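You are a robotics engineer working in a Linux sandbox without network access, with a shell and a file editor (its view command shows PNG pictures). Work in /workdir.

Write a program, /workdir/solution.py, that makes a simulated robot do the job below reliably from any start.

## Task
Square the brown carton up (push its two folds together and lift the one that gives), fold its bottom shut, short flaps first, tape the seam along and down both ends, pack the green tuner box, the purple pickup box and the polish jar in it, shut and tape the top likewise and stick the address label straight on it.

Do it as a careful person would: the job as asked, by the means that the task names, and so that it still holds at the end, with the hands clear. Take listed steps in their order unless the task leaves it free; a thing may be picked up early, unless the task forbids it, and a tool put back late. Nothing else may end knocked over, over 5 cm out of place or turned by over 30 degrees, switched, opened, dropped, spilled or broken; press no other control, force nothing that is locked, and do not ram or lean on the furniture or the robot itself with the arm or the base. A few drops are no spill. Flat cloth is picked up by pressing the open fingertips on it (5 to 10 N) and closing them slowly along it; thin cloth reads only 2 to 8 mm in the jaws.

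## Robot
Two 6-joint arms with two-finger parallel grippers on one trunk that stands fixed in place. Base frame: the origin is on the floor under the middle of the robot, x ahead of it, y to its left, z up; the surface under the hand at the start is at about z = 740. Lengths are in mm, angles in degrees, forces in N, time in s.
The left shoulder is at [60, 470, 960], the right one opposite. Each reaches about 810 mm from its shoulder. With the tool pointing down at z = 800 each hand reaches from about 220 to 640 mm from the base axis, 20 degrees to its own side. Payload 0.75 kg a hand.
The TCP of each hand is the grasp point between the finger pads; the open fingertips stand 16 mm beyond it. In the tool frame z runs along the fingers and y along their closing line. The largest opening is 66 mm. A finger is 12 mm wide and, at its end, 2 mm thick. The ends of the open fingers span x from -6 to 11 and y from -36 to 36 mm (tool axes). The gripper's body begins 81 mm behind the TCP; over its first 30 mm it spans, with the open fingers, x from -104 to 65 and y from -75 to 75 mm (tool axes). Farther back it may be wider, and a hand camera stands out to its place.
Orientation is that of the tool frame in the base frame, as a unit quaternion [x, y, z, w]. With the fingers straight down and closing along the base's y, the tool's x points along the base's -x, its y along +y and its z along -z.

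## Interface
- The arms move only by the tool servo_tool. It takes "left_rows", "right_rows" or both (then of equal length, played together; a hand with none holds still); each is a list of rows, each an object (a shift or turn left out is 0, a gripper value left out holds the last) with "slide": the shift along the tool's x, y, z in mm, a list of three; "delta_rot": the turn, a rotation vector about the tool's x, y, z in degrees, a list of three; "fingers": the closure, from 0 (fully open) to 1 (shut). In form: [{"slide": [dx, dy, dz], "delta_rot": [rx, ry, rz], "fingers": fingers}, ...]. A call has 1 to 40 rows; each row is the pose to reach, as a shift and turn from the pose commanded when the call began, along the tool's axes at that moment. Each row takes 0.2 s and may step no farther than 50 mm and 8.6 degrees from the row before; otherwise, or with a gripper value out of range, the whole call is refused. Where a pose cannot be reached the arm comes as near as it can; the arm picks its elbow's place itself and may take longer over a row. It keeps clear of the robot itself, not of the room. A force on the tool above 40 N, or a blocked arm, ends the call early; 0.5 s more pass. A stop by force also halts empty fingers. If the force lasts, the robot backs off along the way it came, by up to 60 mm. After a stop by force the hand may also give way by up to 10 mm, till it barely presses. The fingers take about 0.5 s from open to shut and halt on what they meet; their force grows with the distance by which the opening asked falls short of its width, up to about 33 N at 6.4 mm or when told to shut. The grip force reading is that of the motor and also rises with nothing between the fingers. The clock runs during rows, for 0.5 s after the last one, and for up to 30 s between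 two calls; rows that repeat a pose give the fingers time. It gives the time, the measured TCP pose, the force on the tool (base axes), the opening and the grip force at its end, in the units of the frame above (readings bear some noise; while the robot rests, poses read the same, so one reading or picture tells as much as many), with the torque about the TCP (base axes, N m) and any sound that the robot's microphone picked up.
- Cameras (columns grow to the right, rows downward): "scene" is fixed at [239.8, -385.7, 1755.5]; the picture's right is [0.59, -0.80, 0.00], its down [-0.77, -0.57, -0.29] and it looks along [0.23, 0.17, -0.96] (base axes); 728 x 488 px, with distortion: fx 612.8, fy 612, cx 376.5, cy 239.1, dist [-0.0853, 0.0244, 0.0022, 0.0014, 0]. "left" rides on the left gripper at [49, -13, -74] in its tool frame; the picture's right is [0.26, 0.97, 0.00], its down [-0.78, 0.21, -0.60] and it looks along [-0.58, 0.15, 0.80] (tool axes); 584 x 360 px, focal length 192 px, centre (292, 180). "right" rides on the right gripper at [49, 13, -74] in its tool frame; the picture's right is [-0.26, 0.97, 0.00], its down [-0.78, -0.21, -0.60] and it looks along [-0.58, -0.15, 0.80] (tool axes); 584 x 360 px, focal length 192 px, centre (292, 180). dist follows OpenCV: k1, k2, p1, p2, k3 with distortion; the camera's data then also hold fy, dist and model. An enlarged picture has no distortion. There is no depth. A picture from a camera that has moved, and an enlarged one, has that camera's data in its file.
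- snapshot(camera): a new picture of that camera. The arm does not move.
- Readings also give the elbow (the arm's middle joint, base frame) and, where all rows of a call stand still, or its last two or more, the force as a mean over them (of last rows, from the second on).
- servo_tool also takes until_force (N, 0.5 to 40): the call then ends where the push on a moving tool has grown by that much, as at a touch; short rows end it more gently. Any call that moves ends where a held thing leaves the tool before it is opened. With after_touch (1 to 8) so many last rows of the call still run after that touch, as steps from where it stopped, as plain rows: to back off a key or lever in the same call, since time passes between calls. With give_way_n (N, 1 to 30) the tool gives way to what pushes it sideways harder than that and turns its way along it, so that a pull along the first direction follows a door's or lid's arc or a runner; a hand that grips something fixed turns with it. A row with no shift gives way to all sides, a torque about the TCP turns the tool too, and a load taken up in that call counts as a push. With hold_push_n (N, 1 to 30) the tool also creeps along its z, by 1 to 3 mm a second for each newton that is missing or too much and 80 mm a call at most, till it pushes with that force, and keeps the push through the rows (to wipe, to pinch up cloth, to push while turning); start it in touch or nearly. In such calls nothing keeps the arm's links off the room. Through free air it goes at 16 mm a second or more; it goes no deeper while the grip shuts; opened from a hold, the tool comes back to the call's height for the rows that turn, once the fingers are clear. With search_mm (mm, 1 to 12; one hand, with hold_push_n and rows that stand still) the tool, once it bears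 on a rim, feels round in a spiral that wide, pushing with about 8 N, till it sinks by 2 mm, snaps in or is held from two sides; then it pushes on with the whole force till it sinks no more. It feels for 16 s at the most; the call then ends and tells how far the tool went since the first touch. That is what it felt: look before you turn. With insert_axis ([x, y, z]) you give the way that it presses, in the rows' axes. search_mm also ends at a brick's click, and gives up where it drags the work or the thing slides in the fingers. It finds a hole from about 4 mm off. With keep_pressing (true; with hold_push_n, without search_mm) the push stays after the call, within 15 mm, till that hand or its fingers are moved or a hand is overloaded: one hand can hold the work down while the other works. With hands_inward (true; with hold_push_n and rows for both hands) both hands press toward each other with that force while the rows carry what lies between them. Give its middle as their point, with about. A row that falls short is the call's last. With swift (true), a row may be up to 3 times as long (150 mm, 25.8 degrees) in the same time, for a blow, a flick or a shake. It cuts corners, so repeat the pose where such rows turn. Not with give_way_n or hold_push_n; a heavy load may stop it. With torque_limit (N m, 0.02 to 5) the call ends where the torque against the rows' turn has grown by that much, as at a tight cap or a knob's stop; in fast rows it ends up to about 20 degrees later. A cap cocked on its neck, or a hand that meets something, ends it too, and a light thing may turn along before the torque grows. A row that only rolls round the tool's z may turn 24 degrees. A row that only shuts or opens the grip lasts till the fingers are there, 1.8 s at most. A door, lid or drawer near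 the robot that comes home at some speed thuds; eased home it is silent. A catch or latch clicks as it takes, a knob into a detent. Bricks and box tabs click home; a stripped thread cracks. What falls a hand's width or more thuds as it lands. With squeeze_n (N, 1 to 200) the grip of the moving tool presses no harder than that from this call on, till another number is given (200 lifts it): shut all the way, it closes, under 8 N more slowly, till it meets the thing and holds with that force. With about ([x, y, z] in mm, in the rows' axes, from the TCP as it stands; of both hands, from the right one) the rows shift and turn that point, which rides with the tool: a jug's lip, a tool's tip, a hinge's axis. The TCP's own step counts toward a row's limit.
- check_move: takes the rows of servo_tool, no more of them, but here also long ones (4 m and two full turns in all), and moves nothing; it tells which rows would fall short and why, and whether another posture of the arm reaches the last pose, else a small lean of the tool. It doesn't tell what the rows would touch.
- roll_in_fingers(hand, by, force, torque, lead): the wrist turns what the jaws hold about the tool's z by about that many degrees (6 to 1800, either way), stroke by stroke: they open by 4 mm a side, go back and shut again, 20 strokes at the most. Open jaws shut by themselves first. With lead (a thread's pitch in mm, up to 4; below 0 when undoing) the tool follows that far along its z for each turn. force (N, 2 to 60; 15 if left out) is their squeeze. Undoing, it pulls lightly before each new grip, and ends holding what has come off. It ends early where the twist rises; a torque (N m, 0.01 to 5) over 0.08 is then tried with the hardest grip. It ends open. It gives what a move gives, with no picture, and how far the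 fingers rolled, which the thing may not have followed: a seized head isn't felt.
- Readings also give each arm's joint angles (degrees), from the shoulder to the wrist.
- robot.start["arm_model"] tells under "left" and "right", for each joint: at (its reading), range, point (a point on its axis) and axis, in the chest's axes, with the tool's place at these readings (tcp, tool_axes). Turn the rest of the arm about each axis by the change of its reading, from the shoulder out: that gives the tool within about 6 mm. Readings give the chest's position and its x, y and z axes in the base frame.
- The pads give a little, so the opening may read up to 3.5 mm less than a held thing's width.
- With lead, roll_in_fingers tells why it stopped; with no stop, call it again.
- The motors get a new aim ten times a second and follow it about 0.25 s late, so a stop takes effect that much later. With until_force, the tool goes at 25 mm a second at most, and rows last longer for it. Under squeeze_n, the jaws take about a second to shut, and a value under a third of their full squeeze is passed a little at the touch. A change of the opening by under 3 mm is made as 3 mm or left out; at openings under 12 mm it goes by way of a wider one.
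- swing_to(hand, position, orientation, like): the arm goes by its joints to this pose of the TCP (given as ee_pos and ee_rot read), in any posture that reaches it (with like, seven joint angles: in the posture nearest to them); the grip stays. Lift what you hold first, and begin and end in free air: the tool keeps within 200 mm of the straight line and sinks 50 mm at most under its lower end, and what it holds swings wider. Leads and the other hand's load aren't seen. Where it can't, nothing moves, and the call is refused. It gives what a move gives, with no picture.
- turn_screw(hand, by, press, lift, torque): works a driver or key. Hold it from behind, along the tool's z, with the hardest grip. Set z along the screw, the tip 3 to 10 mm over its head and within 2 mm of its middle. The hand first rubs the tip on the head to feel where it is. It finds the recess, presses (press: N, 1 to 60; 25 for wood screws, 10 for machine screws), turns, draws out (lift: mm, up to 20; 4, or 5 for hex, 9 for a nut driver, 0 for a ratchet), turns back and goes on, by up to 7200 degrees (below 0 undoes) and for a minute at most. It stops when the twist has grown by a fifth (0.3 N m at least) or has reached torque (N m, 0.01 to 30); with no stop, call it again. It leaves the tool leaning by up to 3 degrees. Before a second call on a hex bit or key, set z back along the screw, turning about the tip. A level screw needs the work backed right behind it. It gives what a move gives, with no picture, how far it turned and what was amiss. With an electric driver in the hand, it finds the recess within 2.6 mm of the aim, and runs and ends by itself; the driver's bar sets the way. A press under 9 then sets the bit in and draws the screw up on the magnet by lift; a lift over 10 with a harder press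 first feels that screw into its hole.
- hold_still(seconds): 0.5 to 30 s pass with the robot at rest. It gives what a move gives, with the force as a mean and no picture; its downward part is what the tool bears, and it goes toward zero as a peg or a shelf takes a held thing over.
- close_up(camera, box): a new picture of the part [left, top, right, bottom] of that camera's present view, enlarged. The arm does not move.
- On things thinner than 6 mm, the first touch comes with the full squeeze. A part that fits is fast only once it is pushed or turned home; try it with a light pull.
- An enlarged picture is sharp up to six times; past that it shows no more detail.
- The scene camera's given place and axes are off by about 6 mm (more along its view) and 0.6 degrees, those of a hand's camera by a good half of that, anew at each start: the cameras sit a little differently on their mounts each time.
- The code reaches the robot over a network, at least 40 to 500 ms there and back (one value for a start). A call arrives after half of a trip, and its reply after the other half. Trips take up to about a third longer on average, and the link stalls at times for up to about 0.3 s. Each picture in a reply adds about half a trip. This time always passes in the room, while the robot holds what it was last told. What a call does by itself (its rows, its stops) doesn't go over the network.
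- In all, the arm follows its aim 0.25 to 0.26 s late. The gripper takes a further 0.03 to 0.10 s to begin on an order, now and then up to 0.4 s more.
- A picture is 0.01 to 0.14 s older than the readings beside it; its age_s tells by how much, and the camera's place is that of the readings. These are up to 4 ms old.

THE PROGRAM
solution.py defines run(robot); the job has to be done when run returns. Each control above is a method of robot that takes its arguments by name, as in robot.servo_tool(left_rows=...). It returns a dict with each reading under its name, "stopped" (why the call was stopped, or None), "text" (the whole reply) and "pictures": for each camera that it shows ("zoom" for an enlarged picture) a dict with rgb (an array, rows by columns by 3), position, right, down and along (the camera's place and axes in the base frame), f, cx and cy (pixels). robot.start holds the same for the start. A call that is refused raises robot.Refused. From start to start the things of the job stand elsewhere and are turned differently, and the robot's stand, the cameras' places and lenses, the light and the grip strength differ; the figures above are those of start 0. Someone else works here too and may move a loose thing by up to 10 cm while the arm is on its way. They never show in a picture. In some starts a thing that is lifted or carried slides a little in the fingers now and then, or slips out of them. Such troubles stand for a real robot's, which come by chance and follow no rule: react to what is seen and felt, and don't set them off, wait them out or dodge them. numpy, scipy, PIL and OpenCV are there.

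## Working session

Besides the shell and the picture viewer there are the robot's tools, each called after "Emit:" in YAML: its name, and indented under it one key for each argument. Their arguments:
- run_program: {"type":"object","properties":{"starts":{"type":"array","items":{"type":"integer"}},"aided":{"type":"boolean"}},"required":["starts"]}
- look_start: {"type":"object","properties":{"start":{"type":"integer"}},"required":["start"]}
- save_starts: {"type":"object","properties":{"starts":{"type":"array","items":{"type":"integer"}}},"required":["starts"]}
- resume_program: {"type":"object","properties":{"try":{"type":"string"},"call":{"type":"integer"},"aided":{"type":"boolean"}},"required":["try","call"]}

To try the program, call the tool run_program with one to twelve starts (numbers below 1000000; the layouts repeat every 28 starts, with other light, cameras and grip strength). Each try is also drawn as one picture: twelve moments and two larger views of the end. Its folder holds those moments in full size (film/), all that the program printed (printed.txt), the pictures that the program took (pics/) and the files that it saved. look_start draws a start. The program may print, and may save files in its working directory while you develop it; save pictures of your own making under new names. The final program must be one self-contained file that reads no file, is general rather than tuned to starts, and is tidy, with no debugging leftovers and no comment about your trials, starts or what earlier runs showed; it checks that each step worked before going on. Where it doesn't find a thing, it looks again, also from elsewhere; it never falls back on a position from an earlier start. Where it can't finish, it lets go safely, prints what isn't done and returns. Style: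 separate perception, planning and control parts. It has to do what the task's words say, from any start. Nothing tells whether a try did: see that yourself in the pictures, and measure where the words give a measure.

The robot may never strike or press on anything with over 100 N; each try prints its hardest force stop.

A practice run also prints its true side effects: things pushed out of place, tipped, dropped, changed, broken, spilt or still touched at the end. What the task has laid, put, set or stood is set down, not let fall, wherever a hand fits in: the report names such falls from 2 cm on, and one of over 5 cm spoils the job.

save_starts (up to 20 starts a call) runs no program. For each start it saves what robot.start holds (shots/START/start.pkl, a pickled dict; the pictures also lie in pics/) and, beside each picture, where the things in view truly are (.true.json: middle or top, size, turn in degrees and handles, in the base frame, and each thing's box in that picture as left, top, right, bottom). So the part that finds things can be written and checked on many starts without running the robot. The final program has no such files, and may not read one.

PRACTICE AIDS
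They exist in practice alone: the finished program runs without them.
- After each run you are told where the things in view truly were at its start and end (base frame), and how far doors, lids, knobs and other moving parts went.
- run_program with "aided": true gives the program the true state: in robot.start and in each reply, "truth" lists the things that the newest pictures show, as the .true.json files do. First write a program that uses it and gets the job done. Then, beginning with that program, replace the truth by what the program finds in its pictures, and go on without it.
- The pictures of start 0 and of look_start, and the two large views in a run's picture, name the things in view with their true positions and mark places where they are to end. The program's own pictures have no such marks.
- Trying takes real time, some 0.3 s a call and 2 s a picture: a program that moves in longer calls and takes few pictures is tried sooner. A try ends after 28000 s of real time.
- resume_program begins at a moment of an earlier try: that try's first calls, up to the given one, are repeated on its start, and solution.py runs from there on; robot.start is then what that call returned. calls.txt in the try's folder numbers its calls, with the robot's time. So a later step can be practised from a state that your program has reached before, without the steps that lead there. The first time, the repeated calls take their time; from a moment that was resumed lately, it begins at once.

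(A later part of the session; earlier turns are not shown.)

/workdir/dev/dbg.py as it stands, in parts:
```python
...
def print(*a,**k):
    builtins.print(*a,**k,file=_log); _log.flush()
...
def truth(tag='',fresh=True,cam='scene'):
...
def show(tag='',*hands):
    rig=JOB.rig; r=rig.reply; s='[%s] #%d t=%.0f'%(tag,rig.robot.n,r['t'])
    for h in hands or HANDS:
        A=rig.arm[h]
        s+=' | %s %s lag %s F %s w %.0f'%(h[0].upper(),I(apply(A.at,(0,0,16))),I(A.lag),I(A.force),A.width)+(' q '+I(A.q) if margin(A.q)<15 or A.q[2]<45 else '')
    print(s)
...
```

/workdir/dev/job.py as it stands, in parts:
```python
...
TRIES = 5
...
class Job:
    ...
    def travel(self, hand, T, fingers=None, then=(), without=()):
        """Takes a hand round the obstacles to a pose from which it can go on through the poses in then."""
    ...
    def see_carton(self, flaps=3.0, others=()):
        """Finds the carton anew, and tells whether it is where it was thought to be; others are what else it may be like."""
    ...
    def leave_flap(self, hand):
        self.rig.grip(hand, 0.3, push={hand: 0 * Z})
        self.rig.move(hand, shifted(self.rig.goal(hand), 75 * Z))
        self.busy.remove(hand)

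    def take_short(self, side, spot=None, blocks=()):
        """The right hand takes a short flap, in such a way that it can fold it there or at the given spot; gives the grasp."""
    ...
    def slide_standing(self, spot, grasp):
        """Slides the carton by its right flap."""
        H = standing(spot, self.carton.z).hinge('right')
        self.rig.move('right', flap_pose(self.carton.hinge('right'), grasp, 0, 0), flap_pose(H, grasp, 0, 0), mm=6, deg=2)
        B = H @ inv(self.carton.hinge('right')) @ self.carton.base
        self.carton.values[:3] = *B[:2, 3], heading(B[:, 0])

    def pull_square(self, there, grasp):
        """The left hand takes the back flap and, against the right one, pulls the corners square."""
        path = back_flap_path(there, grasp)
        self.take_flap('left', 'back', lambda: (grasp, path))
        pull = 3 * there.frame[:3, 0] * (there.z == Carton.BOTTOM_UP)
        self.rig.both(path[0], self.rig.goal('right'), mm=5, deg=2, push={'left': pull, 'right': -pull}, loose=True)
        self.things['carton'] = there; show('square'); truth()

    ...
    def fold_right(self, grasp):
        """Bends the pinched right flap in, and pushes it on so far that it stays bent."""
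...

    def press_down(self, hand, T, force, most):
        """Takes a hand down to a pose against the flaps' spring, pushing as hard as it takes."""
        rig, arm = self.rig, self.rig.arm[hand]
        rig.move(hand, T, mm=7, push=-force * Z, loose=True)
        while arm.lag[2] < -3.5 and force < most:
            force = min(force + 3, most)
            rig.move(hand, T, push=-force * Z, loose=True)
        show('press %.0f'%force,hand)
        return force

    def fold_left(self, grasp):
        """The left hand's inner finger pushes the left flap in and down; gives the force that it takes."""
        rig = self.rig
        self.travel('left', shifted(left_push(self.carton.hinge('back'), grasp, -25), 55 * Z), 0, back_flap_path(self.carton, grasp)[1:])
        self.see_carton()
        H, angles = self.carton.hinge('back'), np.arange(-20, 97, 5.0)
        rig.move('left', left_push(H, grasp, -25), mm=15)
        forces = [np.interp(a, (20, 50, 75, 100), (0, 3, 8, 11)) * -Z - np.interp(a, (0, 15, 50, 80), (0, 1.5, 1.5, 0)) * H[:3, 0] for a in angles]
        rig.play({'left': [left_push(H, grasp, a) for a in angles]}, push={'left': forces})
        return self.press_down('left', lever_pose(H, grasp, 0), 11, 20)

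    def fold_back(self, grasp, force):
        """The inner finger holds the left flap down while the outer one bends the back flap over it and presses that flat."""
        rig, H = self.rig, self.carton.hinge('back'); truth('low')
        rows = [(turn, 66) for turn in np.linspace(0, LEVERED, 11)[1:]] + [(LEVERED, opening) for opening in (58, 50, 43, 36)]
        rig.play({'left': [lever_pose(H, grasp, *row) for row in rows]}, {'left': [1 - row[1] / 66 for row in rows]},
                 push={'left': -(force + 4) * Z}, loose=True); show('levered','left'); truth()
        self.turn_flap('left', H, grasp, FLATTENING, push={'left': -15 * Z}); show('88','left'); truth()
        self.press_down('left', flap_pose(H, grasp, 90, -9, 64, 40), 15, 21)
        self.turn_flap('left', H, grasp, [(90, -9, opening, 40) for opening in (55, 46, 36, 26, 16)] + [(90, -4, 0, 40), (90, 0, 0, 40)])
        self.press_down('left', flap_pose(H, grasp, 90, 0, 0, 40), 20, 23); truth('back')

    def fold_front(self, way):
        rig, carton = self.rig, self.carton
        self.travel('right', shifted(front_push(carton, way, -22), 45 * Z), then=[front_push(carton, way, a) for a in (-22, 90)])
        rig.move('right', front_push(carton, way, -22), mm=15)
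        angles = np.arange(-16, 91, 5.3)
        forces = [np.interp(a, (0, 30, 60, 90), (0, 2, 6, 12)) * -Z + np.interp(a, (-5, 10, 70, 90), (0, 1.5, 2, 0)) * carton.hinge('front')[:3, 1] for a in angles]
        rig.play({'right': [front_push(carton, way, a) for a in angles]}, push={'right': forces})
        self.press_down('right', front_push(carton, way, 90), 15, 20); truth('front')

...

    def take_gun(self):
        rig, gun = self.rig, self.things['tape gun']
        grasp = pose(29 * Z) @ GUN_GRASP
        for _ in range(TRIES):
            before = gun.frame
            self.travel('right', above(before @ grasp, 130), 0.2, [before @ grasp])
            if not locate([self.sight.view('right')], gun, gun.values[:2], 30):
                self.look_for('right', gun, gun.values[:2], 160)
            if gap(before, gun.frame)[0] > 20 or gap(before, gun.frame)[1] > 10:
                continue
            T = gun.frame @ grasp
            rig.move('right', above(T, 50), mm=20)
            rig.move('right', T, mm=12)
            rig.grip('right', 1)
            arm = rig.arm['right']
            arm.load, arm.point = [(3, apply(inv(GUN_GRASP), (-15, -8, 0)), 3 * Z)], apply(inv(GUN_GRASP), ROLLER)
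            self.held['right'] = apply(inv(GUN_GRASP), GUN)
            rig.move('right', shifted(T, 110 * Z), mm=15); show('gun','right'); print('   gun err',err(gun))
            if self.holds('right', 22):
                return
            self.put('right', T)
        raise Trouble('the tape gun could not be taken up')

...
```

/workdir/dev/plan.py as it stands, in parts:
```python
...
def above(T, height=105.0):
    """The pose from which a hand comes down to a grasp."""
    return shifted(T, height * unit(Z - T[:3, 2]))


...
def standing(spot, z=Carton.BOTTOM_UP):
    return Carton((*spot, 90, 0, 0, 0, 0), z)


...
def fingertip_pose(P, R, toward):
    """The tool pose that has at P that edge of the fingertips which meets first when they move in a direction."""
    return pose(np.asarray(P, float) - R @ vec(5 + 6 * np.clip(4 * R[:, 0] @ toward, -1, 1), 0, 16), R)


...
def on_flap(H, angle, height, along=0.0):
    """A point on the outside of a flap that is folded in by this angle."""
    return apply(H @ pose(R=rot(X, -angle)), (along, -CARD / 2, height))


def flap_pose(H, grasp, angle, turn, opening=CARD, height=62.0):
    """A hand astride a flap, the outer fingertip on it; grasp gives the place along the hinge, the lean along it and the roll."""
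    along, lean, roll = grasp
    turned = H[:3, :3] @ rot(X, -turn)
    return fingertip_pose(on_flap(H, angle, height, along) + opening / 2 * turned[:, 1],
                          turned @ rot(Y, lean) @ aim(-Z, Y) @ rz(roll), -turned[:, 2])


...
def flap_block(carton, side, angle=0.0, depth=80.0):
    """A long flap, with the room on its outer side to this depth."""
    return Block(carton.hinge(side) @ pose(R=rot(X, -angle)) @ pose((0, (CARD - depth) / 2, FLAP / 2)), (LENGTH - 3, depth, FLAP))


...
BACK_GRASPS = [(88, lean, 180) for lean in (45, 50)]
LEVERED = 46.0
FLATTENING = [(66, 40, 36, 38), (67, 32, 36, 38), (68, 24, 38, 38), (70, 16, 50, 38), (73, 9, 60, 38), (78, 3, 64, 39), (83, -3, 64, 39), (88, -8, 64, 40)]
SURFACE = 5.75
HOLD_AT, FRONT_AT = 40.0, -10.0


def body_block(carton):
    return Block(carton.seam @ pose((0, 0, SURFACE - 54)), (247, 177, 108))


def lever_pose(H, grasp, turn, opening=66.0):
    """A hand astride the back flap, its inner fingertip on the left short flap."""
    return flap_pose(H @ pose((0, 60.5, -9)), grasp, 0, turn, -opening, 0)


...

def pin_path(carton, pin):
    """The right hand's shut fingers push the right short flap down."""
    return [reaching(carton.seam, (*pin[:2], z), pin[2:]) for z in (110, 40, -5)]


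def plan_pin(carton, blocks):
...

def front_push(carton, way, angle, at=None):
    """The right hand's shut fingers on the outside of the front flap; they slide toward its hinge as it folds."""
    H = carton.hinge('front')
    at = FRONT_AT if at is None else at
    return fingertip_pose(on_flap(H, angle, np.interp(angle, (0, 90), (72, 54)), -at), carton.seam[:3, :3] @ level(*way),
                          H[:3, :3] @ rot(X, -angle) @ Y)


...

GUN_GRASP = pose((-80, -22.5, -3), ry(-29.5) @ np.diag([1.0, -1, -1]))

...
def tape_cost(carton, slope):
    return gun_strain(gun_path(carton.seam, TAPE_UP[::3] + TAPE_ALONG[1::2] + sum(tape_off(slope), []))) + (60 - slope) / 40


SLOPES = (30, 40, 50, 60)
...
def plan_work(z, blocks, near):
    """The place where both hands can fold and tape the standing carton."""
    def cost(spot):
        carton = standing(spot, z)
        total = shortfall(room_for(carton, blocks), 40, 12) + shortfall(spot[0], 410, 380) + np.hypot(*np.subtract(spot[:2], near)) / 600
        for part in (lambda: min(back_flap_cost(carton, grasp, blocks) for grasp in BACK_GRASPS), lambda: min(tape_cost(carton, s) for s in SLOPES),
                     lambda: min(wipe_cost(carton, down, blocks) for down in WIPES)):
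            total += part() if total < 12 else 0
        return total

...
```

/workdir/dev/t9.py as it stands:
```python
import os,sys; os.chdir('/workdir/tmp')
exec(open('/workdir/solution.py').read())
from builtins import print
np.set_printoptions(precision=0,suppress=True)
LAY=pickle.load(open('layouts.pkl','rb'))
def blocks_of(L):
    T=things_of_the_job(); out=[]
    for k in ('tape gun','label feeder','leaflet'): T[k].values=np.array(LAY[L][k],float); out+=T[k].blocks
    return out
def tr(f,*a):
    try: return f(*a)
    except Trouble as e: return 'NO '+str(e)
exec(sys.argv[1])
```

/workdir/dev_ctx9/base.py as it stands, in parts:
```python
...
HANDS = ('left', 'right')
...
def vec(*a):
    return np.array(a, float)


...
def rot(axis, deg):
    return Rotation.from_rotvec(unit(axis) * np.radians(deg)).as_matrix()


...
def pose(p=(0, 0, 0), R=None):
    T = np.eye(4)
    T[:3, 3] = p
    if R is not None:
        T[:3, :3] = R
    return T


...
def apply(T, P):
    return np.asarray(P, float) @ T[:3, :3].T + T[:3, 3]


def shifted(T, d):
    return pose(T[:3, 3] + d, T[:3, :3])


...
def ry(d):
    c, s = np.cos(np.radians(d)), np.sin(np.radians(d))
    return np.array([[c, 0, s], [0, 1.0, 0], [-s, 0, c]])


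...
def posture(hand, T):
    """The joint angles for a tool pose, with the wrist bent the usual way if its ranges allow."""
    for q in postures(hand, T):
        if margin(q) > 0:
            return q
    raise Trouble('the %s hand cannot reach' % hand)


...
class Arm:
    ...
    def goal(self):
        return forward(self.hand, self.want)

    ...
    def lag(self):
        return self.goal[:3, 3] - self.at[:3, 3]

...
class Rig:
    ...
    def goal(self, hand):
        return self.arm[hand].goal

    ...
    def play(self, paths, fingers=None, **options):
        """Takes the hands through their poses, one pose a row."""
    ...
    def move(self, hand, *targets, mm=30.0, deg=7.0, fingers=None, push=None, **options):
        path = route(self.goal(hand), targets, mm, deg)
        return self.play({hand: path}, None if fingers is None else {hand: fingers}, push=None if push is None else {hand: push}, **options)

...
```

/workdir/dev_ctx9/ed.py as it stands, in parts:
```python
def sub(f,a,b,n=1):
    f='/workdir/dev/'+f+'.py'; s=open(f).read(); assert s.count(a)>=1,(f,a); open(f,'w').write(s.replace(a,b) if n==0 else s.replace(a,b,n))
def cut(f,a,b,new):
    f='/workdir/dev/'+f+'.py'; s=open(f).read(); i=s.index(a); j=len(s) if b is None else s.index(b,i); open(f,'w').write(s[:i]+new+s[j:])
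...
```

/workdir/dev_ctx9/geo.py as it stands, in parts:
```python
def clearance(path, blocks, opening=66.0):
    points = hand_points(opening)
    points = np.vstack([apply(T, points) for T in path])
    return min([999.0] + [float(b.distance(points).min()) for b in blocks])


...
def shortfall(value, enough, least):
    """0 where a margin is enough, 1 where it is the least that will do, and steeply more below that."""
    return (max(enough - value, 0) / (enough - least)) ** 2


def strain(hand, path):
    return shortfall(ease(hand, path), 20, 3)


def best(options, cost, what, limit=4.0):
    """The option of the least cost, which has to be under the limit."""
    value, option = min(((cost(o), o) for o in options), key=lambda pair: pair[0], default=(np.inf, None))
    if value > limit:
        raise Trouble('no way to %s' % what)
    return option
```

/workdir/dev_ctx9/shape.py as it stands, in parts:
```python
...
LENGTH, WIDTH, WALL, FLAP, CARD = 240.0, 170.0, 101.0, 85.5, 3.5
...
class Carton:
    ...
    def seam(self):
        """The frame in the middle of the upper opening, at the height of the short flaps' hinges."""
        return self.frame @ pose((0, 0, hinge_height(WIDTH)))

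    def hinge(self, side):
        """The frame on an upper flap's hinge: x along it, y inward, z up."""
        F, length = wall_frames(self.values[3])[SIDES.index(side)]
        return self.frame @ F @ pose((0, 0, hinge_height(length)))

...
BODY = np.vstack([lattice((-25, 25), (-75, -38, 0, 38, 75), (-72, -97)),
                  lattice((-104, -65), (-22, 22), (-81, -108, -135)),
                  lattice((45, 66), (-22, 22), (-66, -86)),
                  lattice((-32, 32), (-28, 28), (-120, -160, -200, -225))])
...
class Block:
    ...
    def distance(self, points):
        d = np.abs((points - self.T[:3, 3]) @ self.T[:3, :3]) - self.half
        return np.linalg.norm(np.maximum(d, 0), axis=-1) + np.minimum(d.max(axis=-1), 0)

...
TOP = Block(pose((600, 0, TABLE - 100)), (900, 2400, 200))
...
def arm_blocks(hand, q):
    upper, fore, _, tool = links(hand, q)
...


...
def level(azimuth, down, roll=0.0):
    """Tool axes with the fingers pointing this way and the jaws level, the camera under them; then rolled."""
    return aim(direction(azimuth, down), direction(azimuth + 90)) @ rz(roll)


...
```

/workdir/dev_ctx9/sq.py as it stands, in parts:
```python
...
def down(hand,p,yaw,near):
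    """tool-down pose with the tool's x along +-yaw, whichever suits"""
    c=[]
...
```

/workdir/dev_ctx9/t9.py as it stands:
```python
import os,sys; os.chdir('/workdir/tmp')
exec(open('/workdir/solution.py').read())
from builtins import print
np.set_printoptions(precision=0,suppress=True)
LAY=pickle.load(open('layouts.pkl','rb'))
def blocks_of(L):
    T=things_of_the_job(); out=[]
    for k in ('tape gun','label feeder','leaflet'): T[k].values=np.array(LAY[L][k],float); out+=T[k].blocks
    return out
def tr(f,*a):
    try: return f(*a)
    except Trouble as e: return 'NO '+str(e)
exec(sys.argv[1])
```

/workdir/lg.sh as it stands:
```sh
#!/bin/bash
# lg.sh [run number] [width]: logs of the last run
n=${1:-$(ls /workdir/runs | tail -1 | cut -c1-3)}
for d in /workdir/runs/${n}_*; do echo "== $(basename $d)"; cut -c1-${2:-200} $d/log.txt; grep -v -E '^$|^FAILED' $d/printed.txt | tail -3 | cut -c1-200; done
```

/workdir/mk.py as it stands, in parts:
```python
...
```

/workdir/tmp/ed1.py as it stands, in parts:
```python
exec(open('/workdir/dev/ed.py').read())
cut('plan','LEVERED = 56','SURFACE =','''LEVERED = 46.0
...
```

```bash
cd /workdir; cat > tmp/e.py <<'EOF'
exec(open('/workdir/dev/ed.py').read())
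cut('plan.py','LEVERED = 46.0','SURFACE = 5.75','''HOLDS = [(-x, -lean, 0) for x in (45, 55, 65) for lean in (30, 38, 45, 52)]
LEVERED, PINCH_FOLD = 24.0, 56.0
''')
sub('plan.py','HOLD_AT, FRONT_AT = 40.0, -10.0\n','')
cut('plan.py','def lever_pose(','def pin_path(','''def crease_torque(angle, length):
    """About what it takes, in N mm, to hold a flap of this length at an angle."""
    return (0.44 * np.maximum(angle, 0) + 5.6 * np.clip(angle / 10, 0, 1)) * length / 20


def lever_pose(H, grasp, turn, opening=22.0):
    """A hand astride the foot of the back flap, its inner fingertip on the left short flap."""
    return flap_pose(H @ pose((0, 20, -9)), grasp, 0, turn, -opening, 0)


def left_push(H, grasp, angle):
    """The inner fingertip on the outside of the left short flap, while the outer one passes outside the back flap."""
    return shifted(lever_pose(H, grasp, 0, 34), H[:3, :3] @ (ry(-angle) - ry(-100)) @ vec(6, 0, 39))


def low_pinch(H, grasp, angle, back=0.0):
    """The left hand on the foot of the back flap, or drawn back from there."""
    return shifted(flap_pose(H, grasp, angle, angle, height=3) @ pose((0, 0, -back)), min(back / 4, 9) * H[:3, :3] @ rot(X, -angle) @ Y)


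def back_flap_path(carton, grasp):
    """The outline of the left hand's way as it folds the left flap and the back flap."""
    H = carton.hinge('back')
    return ([flap_pose(H, grasp, 0, 0)] + [left_push(H, grasp, a) for a in (-25, 45, 100)]
            + [low_pinch(H, grasp, *row) for row in ((LEVERED, 0), (PINCH_FOLD, 0), (PINCH_FOLD, 65))])


def back_flap_cost(carton, grasp, blocks):
    path = back_flap_path(carton, grasp)
    body = np.vstack([apply(T, BODY) for T in path])
    return (strain('left', path) + shortfall(clearance(path, blocks + [TOP], 30), 25, 6) + (grasp[1] - 45) / 20
            + shortfall(min(b.distance(body).min() for b in (body_block(carton), flap_block(carton, 'front'))), 6, 0))


def holding_pose(carton, hold, angle=90.0):
    """The left hand astride the front flap; with that folded flat, a fingertip lies on either side of the seam."""
    return flap_pose(carton.hinge('front'), hold, angle, 0, 48, 62)


def hold_cost(carton, hold, blocks):
    path = [holding_pose(carton, hold, a) for a in (-20, 0, 45, 90)]
    card = [(flap_block(carton, 'front', depth=CARD), path[0]), (body_block(carton), path[-1])]
    return (strain('left', [shifted(path[0], 60 * Z)] + path) + shortfall(clearance(path, blocks, 48), 25, 6) - hold[0] / 100
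            + shortfall(min(block.distance(apply(T, BODY)).min() for block, T in card), 15, 4))


''')
cut('plan.py','def front_push(','GUN_GRASP = ','''def back_push(carton, way, angle):
    """The right hand's shut fingers on the outside of the back flap."""
    H = carton.hinge('back')
    return fingertip_pose(on_flap(H, angle, 62, -85), carton.seam[:3, :3] @ level(*way), H[:3, :3] @ rot(X, -angle) @ Y)


def plan_back_push(carton, pin, blocks):
    front = [flap_block(carton, 'front', a, CARD) for a in (0, 30, 60, 80)]

    def cost(way):
        path = [back_push(carton, way, a) for a in (30, 60, 90)]
        return (strain('right', pin_path(carton, pin)[:1] + path) + shortfall(clearance(path, blocks + [TOP], 0), 30, 10)
                + shortfall(clearance(path[-1:], front, 0), 14, 4) + abs(way[1] - 45) / 50)

    return best([(azimuth, down, pin[-1]) for azimuth in (-15, -5, 5, 15) for down in (36, 42, 48, 55)], cost, 'press the back flap down', 8)


''')
sub('plan.py',"lambda: min(tape_cost(carton, s) for s in SLOPES),\n","lambda: min(tape_cost(carton, s) for s in SLOPES),\n                     lambda: min(hold_cost(carton, hold, blocks) for hold in HOLDS[::5]),\n")
cut('job.py','    def press_down(','    def take_gun(','''    def press_down(self, hand, T, force, most):
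        """Takes a hand down to a pose against the flaps' spring, pushing as hard as it takes; gives that force."""
        rig, arm = self.rig, self.rig.arm[hand]
        rig.move(hand, T, mm=7, push=-force * Z, loose=True)
        for _ in range(TRIES):
            if abs(arm.lag[2]) < 4.5 or (arm.lag[2] < 0 and force >= most):
                break
            force = min(force - 2 * np.sign(arm.lag[2]), most)
            rig.move(hand, T, push=-force * Z, loose=True)
        show('press %.0f'%force,hand)
        return force

    def fold_left(self, grasp):
        """The left hand's inner finger pushes the left flap in and down."""
        rig = self.rig
        self.travel('left', shifted(left_push(self.carton.hinge('back'), grasp, -25), 70 * Z), 1 - 34 / 66, back_flap_path(self.carton, grasp)[1:])
        self.see_carton()
        H, angles = self.carton.hinge('back'), np.arange(-20, 101, 6.0)
        rig.move('left', left_push(H, grasp, -25), mm=15)
        forces = [H[:3, :3] @ ry(-a) @ X * -crease_torque(a, WIDTH) / 39 for a in angles]
        rig.play({'left': [left_push(H, grasp, a) for a in angles]}, push={'left': forces}); show('pushed','left')
        self.press_down('left', left_push(H, grasp, 100), 11, 19); truth('low')

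    def fold_back(self, grasp, pin, way):
        """The left hand bends the back flap over the short ones; the right one takes it over from there and presses it flat."""
        rig, carton = self.rig, self.carton
        H = carton.hinge('back')
        rig.play({'left': [lever_pose(H, grasp, turn) for turn in (0, 0, *np.linspace(0, LEVERED, 5))]}, {'left': 1 - 22 / 66}, loose=True); show('24','left'); truth()
        rig.play({'left': [low_pinch(H, grasp, a) for a in (LEVERED, LEVERED, *np.linspace(LEVERED, PINCH_FOLD, 7))]}, {'left': 1},
                 push={'left': -6 * Z}, loose=True); show('56','left'); truth()
        rig.move('right', *pin[1::-1], back_push(carton, way, 30), mm=20, push=0 * Z); truth('unpinned')
        rig.move('right', back_push(carton, way, 45), mm=6)
        rig.move('right', back_push(carton, way, PINCH_FOLD), mm=4, push=-5 * Z); show('landed'); truth()
        backs = np.array([0, 0, 4, 10, 17, 25, 35, 45, 55, 65])
        rig.play({'left': [low_pinch(H, grasp, PINCH_FOLD, back) for back in backs],
                  'right': [back_push(carton, way, a) for a in np.interp(backs, (0, 30, 65), (PINCH_FOLD + 3, 68, 74))]},
                 {'left': 1 - 13 / 66}, push={'left': np.outer(np.interp(backs, (0, 17), (-5, 0)), Z), 'right': -7 * Z}, loose=True); show('handed'); truth()
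        self.press_down('right', back_push(carton, way, 91), 13, 17); truth('back')
        rig.move('left', shifted(rig.goal('left'), 20 * H[:3, 0] + 60 * Z))

    def fold_front(self, hold):
        """The left hand folds the front flap, and ends with a fingertip on either long flap."""
        rig, angles = self.rig, np.arange(-15, 91, 5.0)
        self.travel('left', shifted(holding_pose(self.carton, hold, -20), 65 * Z), 1 - 48 / 66, [holding_pose(self.carton, hold, a) for a in (-20, 90)])
        self.see_carton()
        H = self.carton.hinge('front')
        rig.move('left', holding_pose(self.carton, hold, -20), mm=15)
        forces = [H[:3, :3] @ rot(X, -a) @ Y * crease_torque(a, LENGTH) / 62 for a in angles]
        rig.play({'left': [holding_pose(self.carton, hold, a) for a in angles]}, push={'left': forces}); show('front','left'); truth()
        self.press_down('left', holding_pose(self.carton, hold), 19, 21)

    def close_flaps(self):
        """Folds the short flaps and then the long ones; the left hand stays on the seam."""
        rig, blocks = self.rig, self.blocks('carton')
        spot = plan_work(self.carton.z, blocks, self.carton.values[:2])
        there = standing(spot, self.carton.z)
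        back, pin = best(BACK_GRASPS, lambda g: back_flap_cost(there, g, blocks), 'fold the back flap', 12), plan_pin(there, blocks)
        hold, way = best(HOLDS, lambda h: hold_cost(there, h, blocks), 'fold the front flap', 12), plan_back_push(there, pin, blocks)
        pinning = pin_path(there, pin)
        print('plan',back,pin,way,hold)
        grasp = self.take_short('right', spot, arm_blocks('left', posture('left', back_flap_path(there, back)[0]))[2:])
        self.slide_standing(spot, grasp); truth('slid')
        self.pull_square(there, back)
        self.fold_right(grasp)
        self.travel('right', shifted(pinning[0], 25 * Z), 1, pinning)
        rig.move('right', *pinning[:2], mm=15, push=0 * Z)
        self.press_down('right', pinning[2], 11, 20)
        self.carton.values[6] = 100
        self.leave_flap('left')
        self.busy += HANDS
        self.fold_left(back)
        self.fold_back(back, pinning, way)
        self.carton.values[4:] = 90, 0, 90, 90
        self.fold_front(hold)
        self.carton.values[4:] = 90
        rig.move('right', shifted(rig.goal('right'), 70 * Z), push=0 * Z, mm=20); show('hold','left')
        self.busy.remove('right')

''')
EOF
python3 tmp/e.py; cat dev/ed.py; ./mk.py close_flaps,tape,wipe_tail,turn_over,move_to_work,pack,close_flaps,tape,wipe_tail,label @56_32:stand_up; python3 dev/t9.py "
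for z,spot in ((Carton.BOTTOM_UP,(440,-160,44)),(Carton.TOP_UP,(440,-180,51))):
    c=standing(spot,z); b=blocks_of(4)
    print([(g,round(back_flap_cost(c,g,b),1)) for g in BACK_GRASPS]); print([(h[:2],round(hold_cost(c,h,b),1)) for h in HOLDS])
    pin=plan_pin(c,b); w=tr(plan_back_push,c,pin,b); print(pin,w, ease('right',pin_path(c,pin)[:1]+[back_push(c,w,a) for a in (30,60,90)]), clearance([back_push(c,w,90)],[flap_block(c,'front',a,CARD) for a in (0,30,60,80)],0))
    plan_work(z,b,(400,-180))
"; cat tmp/log.txt
```

```text
def sub(f,a,b,n=1):
    f='/workdir/dev/'+f+'.py'; s=open(f).read(); assert s.count(a)>=1,(f,a); open(f,'w').write(s.replace(a,b) if n==0 else s.replace(a,b,n))
def cut(f,a,b,new):
    f='/workdir/dev/'+f+'.py'; s=open(f).read(); i=s.index(a); j=len(s) if b is None else s.index(b,i); open(f,'w').write(s[:i]+new+s[j:])
def add(f,new):
    open('/workdir/dev/'+f+'.py','a').write(new)
resume /workdir/runs/056_start32 state n 146 first call 1 2.2 s servo_tool
[((88, 45, 180), 0.0), ((88, 50, 180), np.float64(0.3))]Traceback (most recent call last):
  File "/workdir/tmp/e.py", line 2, in <module>
    cut('plan.py','LEVERED = 46.0','SURFACE = 5.75','''HOLDS = [(-x, -lean, 0) for x in (45, 55, 65) for lean in (30, 38, 45, 52)]
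    ~~~^^^^^^^^^^^^^^^^^^^^^^^^^^^^^^^^^^^^^^^^^^^^^^^^^^^^^^^^^^^^^^^^^^^^^^^^^^^^^^^^^^^^^^^^^^^^^^^^^^^^^^^^^^^^^^^^^^^^^^^^^^^
    LEVERED, PINCH_FOLD = 24.0, 56.0
    ^^^^^^^^^^^^^^^^^^^^^^^^^^^^^^^^
    ''')
    ^^^^
  File "<string>", line 4, in cut
FileNotFoundError: [Errno 2] No such file or directory: '/workdir/dev/plan.py.py'
Traceback (most recent call last):
  File "/workdir/dev/t9.py", line 13, in <module>
    exec(sys.argv[1])
    ~~~~^^^^^^^^^^^^^
  File "<string>", line 4, in <module>
NameError: name 'HOLDS' is not defined. Did you mean: 'HANDS'?
```

```bash
cd /workdir; sed -i "s/'plan.py'/'plan'/; s/'job.py'/'job'/" tmp/e.py; python3 tmp/e.py; ./mk.py close_flaps,tape,wipe_tail,turn_over,move_to_work,pack,close_flaps,tape,wipe_tail,label @56_32:stand_up; python3 dev/t9.py "
for z,spot in ((Carton.BOTTOM_UP,(440,-160,44)),(Carton.TOP_UP,(440,-180,51))):
    c=standing(spot,z); b=blocks_of(4)
    print([(g,float(round(back_flap_cost(c,g,b),1))) for g in BACK_GRASPS]); print([(h[:2],float(round(hold_cost(c,h,b),1))) for h in HOLDS])
    pin=plan_pin(c,b); w=tr(plan_back_push,c,pin,b); print(pin,w, ease('right',pin_path(c,pin)[:1]+[back_push(c,w,a) for a in (30,60,90)]), clearance([back_push(c,w,90)],[flap_block(c,'front',a,CARD) for a in (0,30,60,80)],0))
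    plan_work(z,b,(400,-180))
"; cat tmp/log.txt
```

```text
resume /workdir/runs/056_start32 state n 146 first call 1 2.2 s servo_tool
[((88, 45, 180), 0.6), ((88, 50, 180), 0.4)]
[((-45, -30), 49.5), ((-45, -38), 49.5), ((-45, -45), 49.5), ((-45, -52), 49.5), ((-55, -30), 49.5), ((-55, -38), 49.5), ((-55, -45), 49.5), ((-55, -52), 1.2), ((-65, -30), 49.6), ((-65, -38), 49.6), ((-65, -45), 49.6), ((-65, -52), 0.7)]
(-83, 30, -10, 30, 180) (-15, 48, 180) 6.175780559075434 8.146763113180507
plan work (420, -100, 51) 1.6
[((88, 45, 180), 1.0), ((88, 50, 180), 0.4)]
[((-45, -30), 49.5), ((-45, -38), 49.5), ((-45, -45), 49.5), ((-45, -52), 49.5), ((-55, -30), 49.5), ((-55, -38), 49.5), ((-55, -45), 49.5), ((-55, -52), 49.5), ((-65, -30), 49.6), ((-65, -38), 49.6), ((-65, -45), 49.6), ((-65, -52), 49.6)]
(-83, 40, 0, 42, 180) (-15, 55, 180) 12.285432617559394 10.385209326494753
plan work (420, -180, 37) 3.3
```

```bash
cd /workdir; grep -n -A3 "^def above" dev/plan.py; cat > tmp/e.py <<'EOF'
exec(open('/workdir/dev/ed.py').read())
sub('plan',"for x in (45, 55, 65) for lean in (30, 38, 45, 52)]","for x in (55, 70, 85) for lean in (45, 52, 60)]")
sub('plan',"strain('left', [shifted(path[0], 60 * Z)] + path) + shortfall(clearance(path, blocks, 48), 25, 6) - hold[0] / 100","strain('left', [above(path[0], 75)] + path) + shortfall(clearance(path, blocks, 48), 25, 6) - hold[0] / 200 - hold[1] / 100")
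sub('job',"shifted(holding_pose(self.carton, hold, -20), 65 * Z)","above(holding_pose(self.carton, hold, -20), 75)")
sub('plan',"on_flap(H, angle, 62, -85), carton.seam[:3, :3] @ level(*way)","on_flap(H, angle, way[1], way[0]), carton.seam[:3, :3] @ level(*way[2:])")
sub('plan',"14, 4) + abs(way[1] - 45) / 50)","14, 4) + abs(way[3] - 45) / 50 + (62 - way[1]) / 30)")
sub('plan',"best([(azimuth, down, pin[-1]) for azimuth in (-15, -5, 5, 15) for down in (36, 42, 48, 55)], cost, 'press the back flap down', 8)","best([(x, height, azimuth, down, pin[-1]) for x in (-88, -100) for height in (56, 62) for azimuth in (-25, -15, -5)\n                 for down in (36, 42, 48, 55)], cost, 'press the back flap down', 8)")
sub('plan',"HOLDS[::5]","HOLDS[4::4]")
EOF
python3 tmp/e.py;  ./mk.py close_flaps @56_32:stand_up; python3 dev/t9.py "
b=blocks_of(4)
for z,spot in ((Carton.BOTTOM_UP,(440,-160,44)),(Carton.BOTTOM_UP,(420,-160,44)),(Carton.BOTTOM_UP,(420,-140,51)),(Carton.BOTTOM_UP,(420,-160,37)),(Carton.TOP_UP,(440,-180,51)),(Carton.TOP_UP,(420,-180,44))):
    c=standing(spot,z); print(z,spot,'back',[float(round(back_flap_cost(c,g,b),1)) for g in BACK_GRASPS],'hold',[float(round(hold_cost(c,h,b),1)) for h in HOLDS],'tape %.1f'%min(tape_cost(c,s) for s in SLOPES))
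    pin=plan_pin(c,b); w=tr(plan_back_push,c,pin,b); P=pin_path(c,pin); Q=[back_push(c,w,a) for a in (30,60,90)]; print('   ',pin,'%.0f'%ease('right',P),w,'%.0f %.0f'%(ease('right',P[:1]+Q), clearance(Q[-1:],[flap_block(c,'front',a,CARD) for a in (0,30,60,80)],0)),posture('right',Q[0]),posture('right',Q[2]))
for z in (Carton.BOTTOM_UP,Carton.TOP_UP): plan_work(z,b,(400,-180))
"; cat tmp/log.txt
```

```text
20:def above(T, height=105.0):
21-    """The pose from which a hand comes down to a grasp."""
22-    return shifted(T, height * unit(Z - T[:3, 2]))
23-
resume /workdir/runs/056_start32 state n 146 first call 1 2.2 s servo_tool
876.5 (440, -160, 44) back [0.6, 0.4] hold [2.2, 0.8, 1.0, 0.8, 0.9, 1.1, 0.9, 0.9, 1.1] tape 0.2
    (-83, 30, -10, 30, 180) 16 (-100, 62, -25, 42, 180) 16 11 [13. 46. 44. 48. 95. 86.] [11. 40. 64. 48. 86. 74.]
876.5 (420, -160, 44) back [0.6, 0.4] hold [1.1, 0.8, 0.9, 0.8, 0.9, 1.0, 0.9, 0.9, 1.1] tape 0.5
    (-83, 40, 0, 42, 180) 13 (-100, 62, -15, 42, 180) 13 13 [ 14.  49.  38.  47. 103.  82.] [12. 42. 61. 45. 93. 69.]
876.5 (420, -140, 51) back [0.6, 0.3] hold [1.9, 0.8, 0.9, 0.8, 0.9, 0.9, 0.9, 0.9, 1.0] tape 1.0
    (-83, 30, -10, 30, 180) 12 (-100, 62, -25, 42, 180) 12 11 [ 17.  51.  35.  48. 100.  87.] [15. 43. 59. 47. 90. 74.]
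876.5 (420, -160, 37) back [0.7, 1.0] hold [0.7, 0.8, 1.5, 0.8, 0.9, 1.6, 0.9, 1.1, 1.7] tape 0.6
    (-83, 40, 0, 42, 180) 20 (-100, 62, -5, 48, 180) 20 16 [ 15.  47.  38.  41. 105.  80.] [13. 40. 63. 39. 93. 68.]
793.5 (440, -180, 51) back [1.0, 0.4] hold [49.7, 2.6, 1.2, 49.8, 1.2, 1.0, 1.3, 1.0, 1.0] tape 0.5
    (-83, 40, 0, 42, 180) 12 (-100, 62, -25, 42, 180) 12 11 [13. 55. 42. 47. 95. 76.] [11. 52. 59. 46. 87. 64.]
793.5 (420, -180, 44) back [0.9, 0.8] hold [1.0, 0.8, 1.0, 0.8, 0.9, 1.0, 0.9, 1.0, 1.1] tape 99.0
    (-83, 40, 0, 42, 180) 23 (-100, 62, -15, 42, 180) 20 13 [12. 50. 53. 45. 94. 70.] [10. 47. 68. 45. 86. 59.]
plan work (440, -160, 44) 1.6
plan work (440, -180, 51) 2.7
```

```bash
cd /workdir; ./mk.py close_flaps,tape,wipe_tail,turn_over,move_to_work,pack,close_flaps,tape,wipe_tail,label @56_32:stand_up
```

```text
resume /workdir/runs/056_start32 state n 146 first call 1 2.2 s servo_tool
```

Emit:
resume_program:
  try: "056_start32"
  call: 146
  aided: true

```text
start 32: the program ran to its end; ended at 339 s after 61 calls; force stops 0; side effects: parts carton right bottom is still touched; pc pickup is still touched; pc tuners is still touched; pc polish is still touched; picture: runs/060_start32/film.png
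truly, at the start (base frame, mm): brown carton middle [445.0, -115.0, 742.0], turned -90.0 degrees; green tuner box middle [444.0, 108.0, 757.0], turned 102.0 degrees; brown carton inside top [400.0, -115.0, 828.0], turned -90.0 degrees; purple pickup box middle [332.0, 126.0, 759.0], turned 155.0 degrees; polish jar middle [353.0, 249.0, 761.0], turned -56.0 degrees; address label middle [516.0, 125.0, 815.0], turned -90.0 degrees; brown carton front bottom flap middle [351.0, -115.0, 742.0], turned to 0.0 degrees (shut 90.0, open 0.0); brown carton left bottom flap middle [355.0, -80.0, 749.0], turned to 0.0 degrees (shut 90.0, open 0.0); brown carton left wall middle [445.0, -80.0, 749.0], turned to 2.0 degrees (shut 90.0, open 0.0); brown carton back bottom flap middle [351.0, -285.0, 752.0], turned to 0.0 degrees (shut 90.0, open 0.0); brown carton back wall middle [445.0, -285.0, 752.0], turned to 178.0 degrees (shut 90.0, open 0.0); brown carton front top flap middle [539.0, -115.0, 742.0], turned to 0.0 degrees (shut 90.0, open 0.0); brown carton left top flap middle [535.0, -80.0, 749.0], turned to 0.0 degrees (shut 90.0, open 0.0); brown carton back top flap middle [539.0, -285.0, 752.0], turned to 0.0 degrees (shut 90.0, open 0.0); label feeder middle [576.0, 125.0, 777.0], turned -90.0 degrees; leaflet middle [784.0, -200.0, 873.0], turned -90.0 degrees
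truly, at the end (base frame, mm): brown carton middle [394.0, -187.0, 876.0], turned -65.0 degrees; green tuner box middle [-4.0, 83.0, 850.0], turned -1.0 degrees; brown carton inside top [473.0, -150.0, 921.0], turned -65.0 degrees; purple pickup box middle [4.0, -83.0, 852.0], turned -179.0 degrees; polish jar middle [3.0, 1.0, 854.0], turned -56.0 degrees; address label middle [516.0, 125.0, 815.0], turned -90.0 degrees; brown carton right bottom flap middle [509.0, -225.0, 916.0], turned to 99.6 degrees (shut 90.0, open 0.0); brown carton right wall middle [525.0, -264.0, 876.0], turned to 87.7 degrees (shut 90.0, open 0.0); brown carton back bottom flap middle [555.0, -120.0, 970.0], turned to -0.7 degrees (shut 90.0, open 0.0); brown carton back wall middle [554.0, -120.0, 876.0], turned to 92.3 degrees (shut 90.0, open 0.0); brown carton front bottom flap middle [395.0, -187.0, 970.0], turned to 1.1 degrees (shut 90.0, open 0.0); brown carton back top flap middle [555.0, -120.0, 783.0], turned to -0.0 degrees (shut 90.0, open 0.0); brown carton left bottom flap middle [424.0, -44.0, 966.0], turned to 1.4 degrees (shut 90.0, open 0.0); brown carton front top flap middle [398.0, -185.0, 783.0], turned to 5.8 degrees (shut 90.0, open 0.0); brown carton left wall middle [423.0, -43.0, 876.0], turned to 87.7 degrees (shut 90.0, open 0.0); brown carton left top flap middle [423.0, -42.0, 786.0], turned to -1.3 degrees (shut 90.0, open 0.0)
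truly, parts that move: brown carton front bottom flap turns from 90 (shut) to 0 (open) degrees: 0 at the start, 0 to 1.2 on the way, 1.1 at the end; brown carton left bottom flap turns from 90 (shut) to 0 (open) degrees: 0 at the start, -2.6 to 1.6 on the way, 1.4 at the end; brown carton left wall turns from 90 (shut) to 0 (open) degrees: 2 at the start, 2 to 89.4 on the way, 87.7 at the end; brown carton back bottom flap turns from 90 (shut) to 0 (open) degrees: 0 at the start, -1.3 to 0 on the way, -0.7 at the end; brown carton back wall turns from 90 (shut) to 0 (open) degrees: 178 at the start, 90.6 to 178 on the way, 92.3 at the end; brown carton front top flap turns from 90 (shut) to 0 (open) degrees: 0 at the start, 0 to 6.4 on the way, 5.8 at the end; brown carton left top flap turns from 90 (shut) to 0 (open) degrees: 0 at the start, -1.4 to 0 on the way, -1.3 at the end; brown carton back top flap turns from 90 (shut) to 0 (open) degrees: 0 at the start, -0.5 to 1.5 on the way, -0 at the end
FAILED close_flaps Trouble('the carton is not to be seen')
```

```bash
cd /workdir; ./lg.sh
```

```text
== 060_start32
plan work (440, -160, 44) 1.6
plan (88, 50, 180) (-83, 30, -10, 30, 180) (-100, 62, -25, 42, 180) (-55, -52, 0)
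   see #151 0.87 388,-199,48,80,-1,1,-1,-1 err 3,-8,-1,0
     ~ slid C 351,-239,877 y-29.0 t90; wall 74; Blrfb 0,0,1,-1; Tlrfb -,0,3,0
   see #159 0.87 417,-185,60,74,-1,2,0,-2 err 4,-9,-1,0
[square] #162 t=286 | L 445,-41,997 lag 1,0,1 F 9,-15,1 w 2 | R 539,-234,989 lag 0,1,0 F -8,-3,-1 w 2
     ~  C 371,-213,877 y-45.0 t90; wall 89; Blrfb -2,0,1,0; Tlrfb -1,0,3,1
[short] #164 t=291 | R 481,-172,920 lag 0,0,-6 F 2,3,9 w 56
     ~  C 369,-209,876 y-45.0 t90; wall 88; Blrfb -2,98,1,0; Tlrfb -1,0,3,1
[press 11] #169 t=302 | R 475,-243,921 lag 1,3,-2 F 7,-1,18 w 0
   see #175 0.87 435,-152,44,86,-1,0,100,0 err 4,-8,-1,-1
[pushed] #177 t=315 | L 448,-27,924 lag -3,-11,3 F -3,10,19 w 33
[press 11] #178 t=316 | L 448,-27,924 lag -3,-11,3 F -4,9,17 w 33
     ~ low C 393,-183,876 y-64.0 t90; wall 87; Blrfb 1,102,1,0; Tlrfb -1,0,6,0
[24] #180 t=318 | L 434,-35,905 lag 2,-10,25 F -8,17,2 w 22
     ~  C 394,-182,876 y-64.0 t90; wall 88; Blrfb 1,101,1,0; Tlrfb -1,0,6,0
[56] #182 t=321 | L 437,-37,921 lag 1,-6,13 F -6,16,2 w 0
     ~  C 394,-182,876 y-64.0 t90; wall 88; Blrfb 1,101,1,0; Tlrfb -1,0,6,-
     ~ unpinned C 395,-182,876 y-64.0 t90; wall 87; Blrfb 1,60,1,0; Tlrfb -1,0,5,0
[landed] #187 t=326 | L 436,-40,923 lag 2,-3,11 F -3,9,3 w 0 | R 533,-205,957 lag 0,2,7 F 24,6,1 w 0
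     ~  C 395,-183,876 y-64.0 t90; wall 87; Blrfb 1,62,1,0; Tlrfb -1,0,5,0
[handed] #189 t=329 | L 376,-34,950 lag 0,-1,0 F 5,-14,-4 w 13 | R 526,-211,940 lag 1,2,7 F 18,4,1 w 0
     ~  C 395,-185,876 y-65.0 t90; wall 87; Blrfb 1,77,1,0; Tlrfb -1,0,5,0
[press 7] #194 t=332 | R 523,-216,918 lag 2,5,11 F -8,-2,2 w 0
     ~ back C 394,-187,876 y-65.0 t90; wall 87; Blrfb 1,99,1,0; Tlrfb -1,0,-,0
   see #206 0.22 0.45 0.27 0.44 0.23 0.45 435,-152,44,86,90,0,90,90 err -41,1,19,-1
FAILED close_flaps #206 Trouble('the carton is not to be seen') see_carton:1712 < see:2291 < fold_front:1950 < close_flaps:1979 < run:2261
     ~ end C 394,-187,876 y-65.0 t90; wall 87; Blrfb 1,99,1,0; Tlrfb -1,-,5,0
[end] #207 t=337 | L 313,-147,1062 lag 0,-1,-1 F -6,16,-4 w 48 | R 523,-215,918 lag 2,4,10 F -6,-1,3 w 0
```

```bash
cd /workdir; cat > tmp/e.py <<'EOF'
exec(open('/workdir/dev/ed.py').read())
cut('plan','def left_push(','def low_pinch(','''def left_push(H, grasp, angle, radius=39.0, opening=40.0):
    """The inner fingertip on the outside of the left short flap, while the outer one passes outside the back flap."""
    return shifted(lever_pose(H, grasp, 0, opening), H[:3, :3] @ (ry(-angle) @ vec(6, opening - 34.25, radius) - ry(-100) @ vec(6, 0, 39)))


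''')
sub('plan',"[left_push(H, grasp, a) for a in (-25, 45, 100)]","[left_push(H, grasp, a, 62, 66) for a in (-20, 65)] + [left_push(H, grasp, a) for a in (15, 100)]")
cut('job','    def fold_left(','    def fold_back(','''    def fold_left(self, grasp):
        """The left hand's inner finger bends the left flap in by its top, then pushes it down near its hinge."""
        rig = self.rig
        self.travel('left', shifted(left_push(self.carton.hinge('back'), grasp, -20, 62, 66), 50 * Z), 0, back_flap_path(self.carton, grasp)[1:])
        self.see_carton()
        H = self.carton.hinge('back')
        for radius, opening, angles in ((62, 66, np.arange(-20, 66, 5.0)), (39, 40, np.arange(15, 101, 5.0))):
            rig.move('left', left_push(H, grasp, angles[0], 62, 66), mm=15, push=0 * Z)
            rig.move('left', left_push(H, grasp, angles[0], radius, opening), mm=10, fingers=1 - opening / 66)
            forces = [H[:3, :3] @ ry(-a) @ X * -crease_torque(a, WIDTH) / radius for a in angles]
            rig.play({'left': [left_push(H, grasp, a, radius, opening) for a in angles]}, push={'left': forces}); show('pushed','left'); truth()
        self.press_down('left', left_push(H, grasp, 100), 11, 19); truth('low')

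''')
EOF
python3 tmp/e.py; ./mk.py close_flaps,tape,wipe_tail,turn_over,move_to_work,pack,close_flaps,tape,wipe_tail,label @56_32:stand_up;  python3 dev/t9.py "
b=blocks_of(4)
for z,spot in ((Carton.BOTTOM_UP,(440,-160,44)),(Carton.TOP_UP,(440,-180,51))):
    c=standing(spot,z); print(z,spot,'back',[float(round(back_flap_cost(c,g,b),1)) for g in BACK_GRASPS])
    for T in back_flap_path(c,BACK_GRASPS[1]): print([apply(inv(c.hinge('back'))@T,(5,s*20,16)) for s in (-1,1)], flap_block(c,'back',0,CARD).distance(apply(T,lattice((-25,0,25),np.arange(-75,76,5.),(-72,-85,-97)))).min())
"
```

```text
resume /workdir/runs/056_start32 state n 146 first call 1 2.2 s servo_tool
876.5 (440, -160, 44) back [0.6, 0.4]
[array([84., 20., 67.]), array([ 84., -20.,  67.])] 51.05801113022112
[array([150.,  37.,  53.]), array([150.,  -3.,  53.])] 92.69665393133835
[array([70., 37., 28.]), array([70., -3., 28.])] 15.921573650642939
[array([119.,  24.,  36.]), array([119., -16.,  36.])] 57.24780744986564
[array([84., 24., -4.]), array([ 84., -16.,  -4.])] 13.771557045754633
[array([84., 21., -1.]), array([ 84., -15.,  15.])] 16.19413960543891
[array([ 84.,  17., -12.]), array([84., -5., 21.])] 35.23239616401243
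[array([134.,  57.,   4.]), array([134.,  35.,  37.])] 100.09216367969123
793.5 (440, -180, 51) back [1.0, 0.4]
[array([84., 20., 67.]), array([ 84., -20.,  67.])] 51.05801113022114
[array([150.,  37.,  53.]), array([150.,  -3.,  53.])] 92.69665393133833
[array([70., 37., 28.]), array([70., -3., 28.])] 15.92157365064291
[array([119.,  24.,  36.]), array([119., -16.,  36.])] 57.247807449865554
[array([84., 24., -4.]), array([ 84., -16.,  -4.])] 13.771557045754662
[array([84., 21., -1.]), array([ 84., -15.,  15.])] 16.194139605438885
[array([ 84.,  17., -12.]), array([84., -5., 21.])] 35.23239616401247
[array([134.,  57.,   4.]), array([134.,  35.,  37.])] 100.09216367969125
```

Emit:
resume_program:
  try: "056_start32"
  call: 146
  aided: true

```text
start 32: the program ran to its end; ended at 351 s after 70 calls; force stops 0; side effects: parts carton is still touched; parts carton front bottom is still touched; pc pickup is still touched; pc tuners is still touched; pc polish is still touched; picture: runs/061_start32/film.png
truly, at the start (base frame, mm): brown carton middle [445.0, -115.0, 742.0], turned -90.0 degrees; green tuner box middle [444.0, 108.0, 757.0], turned 102.0 degrees; brown carton inside top [400.0, -115.0, 828.0], turned -90.0 degrees; purple pickup box middle [332.0, 126.0, 759.0], turned 155.0 degrees; polish jar middle [353.0, 249.0, 761.0], turned -56.0 degrees; address label middle [516.0, 125.0, 815.0], turned -90.0 degrees; brown carton front bottom flap middle [351.0, -115.0, 742.0], turned to 0.0 degrees (shut 90.0, open 0.0); brown carton left bottom flap middle [355.0, -80.0, 749.0], turned to 0.0 degrees (shut 90.0, open 0.0); brown carton left wall middle [445.0, -80.0, 749.0], turned to 2.0 degrees (shut 90.0, open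 0.0); brown carton back bottom flap middle [351.0, -285.0, 752.0], turned to 0.0 degrees (shut 90.0, open 0.0); brown carton back wall middle [445.0, -285.0, 752.0], turned to 178.0 degrees (shut 90.0, open 0.0); brown carton front top flap middle [539.0, -115.0, 742.0], turned to 0.0 degrees (shut 90.0, open 0.0); brown carton left top flap middle [535.0, -80.0, 749.0], turned to 0.0 degrees (shut 90.0, open 0.0); brown carton back top flap middle [539.0, -285.0, 752.0], turned to 0.0 degrees (shut 90.0, open 0.0); label feeder middle [576.0, 125.0, 777.0], turned -90.0 degrees; leaflet middle [784.0, -200.0, 873.0], turned -90.0 degrees
truly, at the end (base frame, mm): brown carton middle [243.0, -150.0, 805.0], turned -58.0 degrees; green tuner box middle [-4.0, 83.0, 850.0], turned -1.0 degrees; purple pickup box middle [4.0, -83.0, 852.0], turned -179.0 degrees; polish jar middle [3.0, 1.0, 854.0], turned -56.0 degrees; address label middle [516.0, 125.0, 815.0], turned -90.0 degrees; brown carton back wall middle [310.0, -148.0, 966.0], turned to 89.2 degrees (shut 90.0, open 0.0); brown carton back bottom flap middle [235.0, -200.0, 985.0], turned to 15.5 degrees (shut 90.0, open 0.0); brown carton right top flap middle [408.0, -200.0, 830.0], turned to 0.4 degrees (shut 90.0, open 0.0); brown carton back top flap middle [382.0, -96.0, 936.0], turned to -1.2 degrees (shut 90.0, open 0.0); brown carton left bottom flap middle [197.0, -112.0, 920.0], turned to 83.8 degrees (shut 90.0, open 0.0); brown carton right wall middle [339.0, -250.0, 859.0], turned to 90.8 degrees (shut 90.0, open 0.0); brown carton left wall middle [214.0, -48.0, 912.0], turned to 90.8 degrees (shut 90.0, open 0.0); brown carton left top flap middle [283.0, 3.0, 883.0], turned to -1.0 degrees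 (shut 90.0, open 0.0); brown carton front bottom flap middle [172.0, -202.0, 837.0], turned to 1.3 degrees (shut 90.0, open 0.0); leaflet middle [784.0, -200.0, 873.0], turned -90.0 degrees; brown carton front top flap middle [317.0, -98.0, 778.0], turned to 5.0 degrees (shut 90.0, open 0.0)
truly, parts that move: brown carton front bottom flap turns from 90 (shut) to 0 (open) degrees: 0 at the start, 0 to 1.3 on the way, 1.3 at the end; brown carton left bottom flap turns from 90 (shut) to 0 (open) degrees: 0 at the start, -3.6 to 122 on the way, 83.8 at the end; brown carton left wall turns from 90 (shut) to 0 (open) degrees: 2 at the start, 2 to 92.1 on the way, 90.8 at the end; brown carton back bottom flap turns from 90 (shut) to 0 (open) degrees: 0 at the start, -1.3 to 53 on the way, 15.5 at the end; brown carton back wall turns from 90 (shut) to 0 (open) degrees: 178 at the start, 87.9 to 178 on the way, 89.2 at the end; brown carton front top flap turns from 90 (shut) to 0 (open) degrees: 0 at the start, 0 to 5 on the way, 5 at the end; brown carton left top flap turns from 90 (shut) to 0 (open) degrees: 0 at the start, -1.4 to 0 on the way, -1 at the end; brown carton back top flap turns from 90 (shut) to 0 (open) degrees: 0 at the start, -1.4 to 2.7 on the way, -1.2 at the end
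FAILED close_flaps Trouble('the carton is not to be seen')
```

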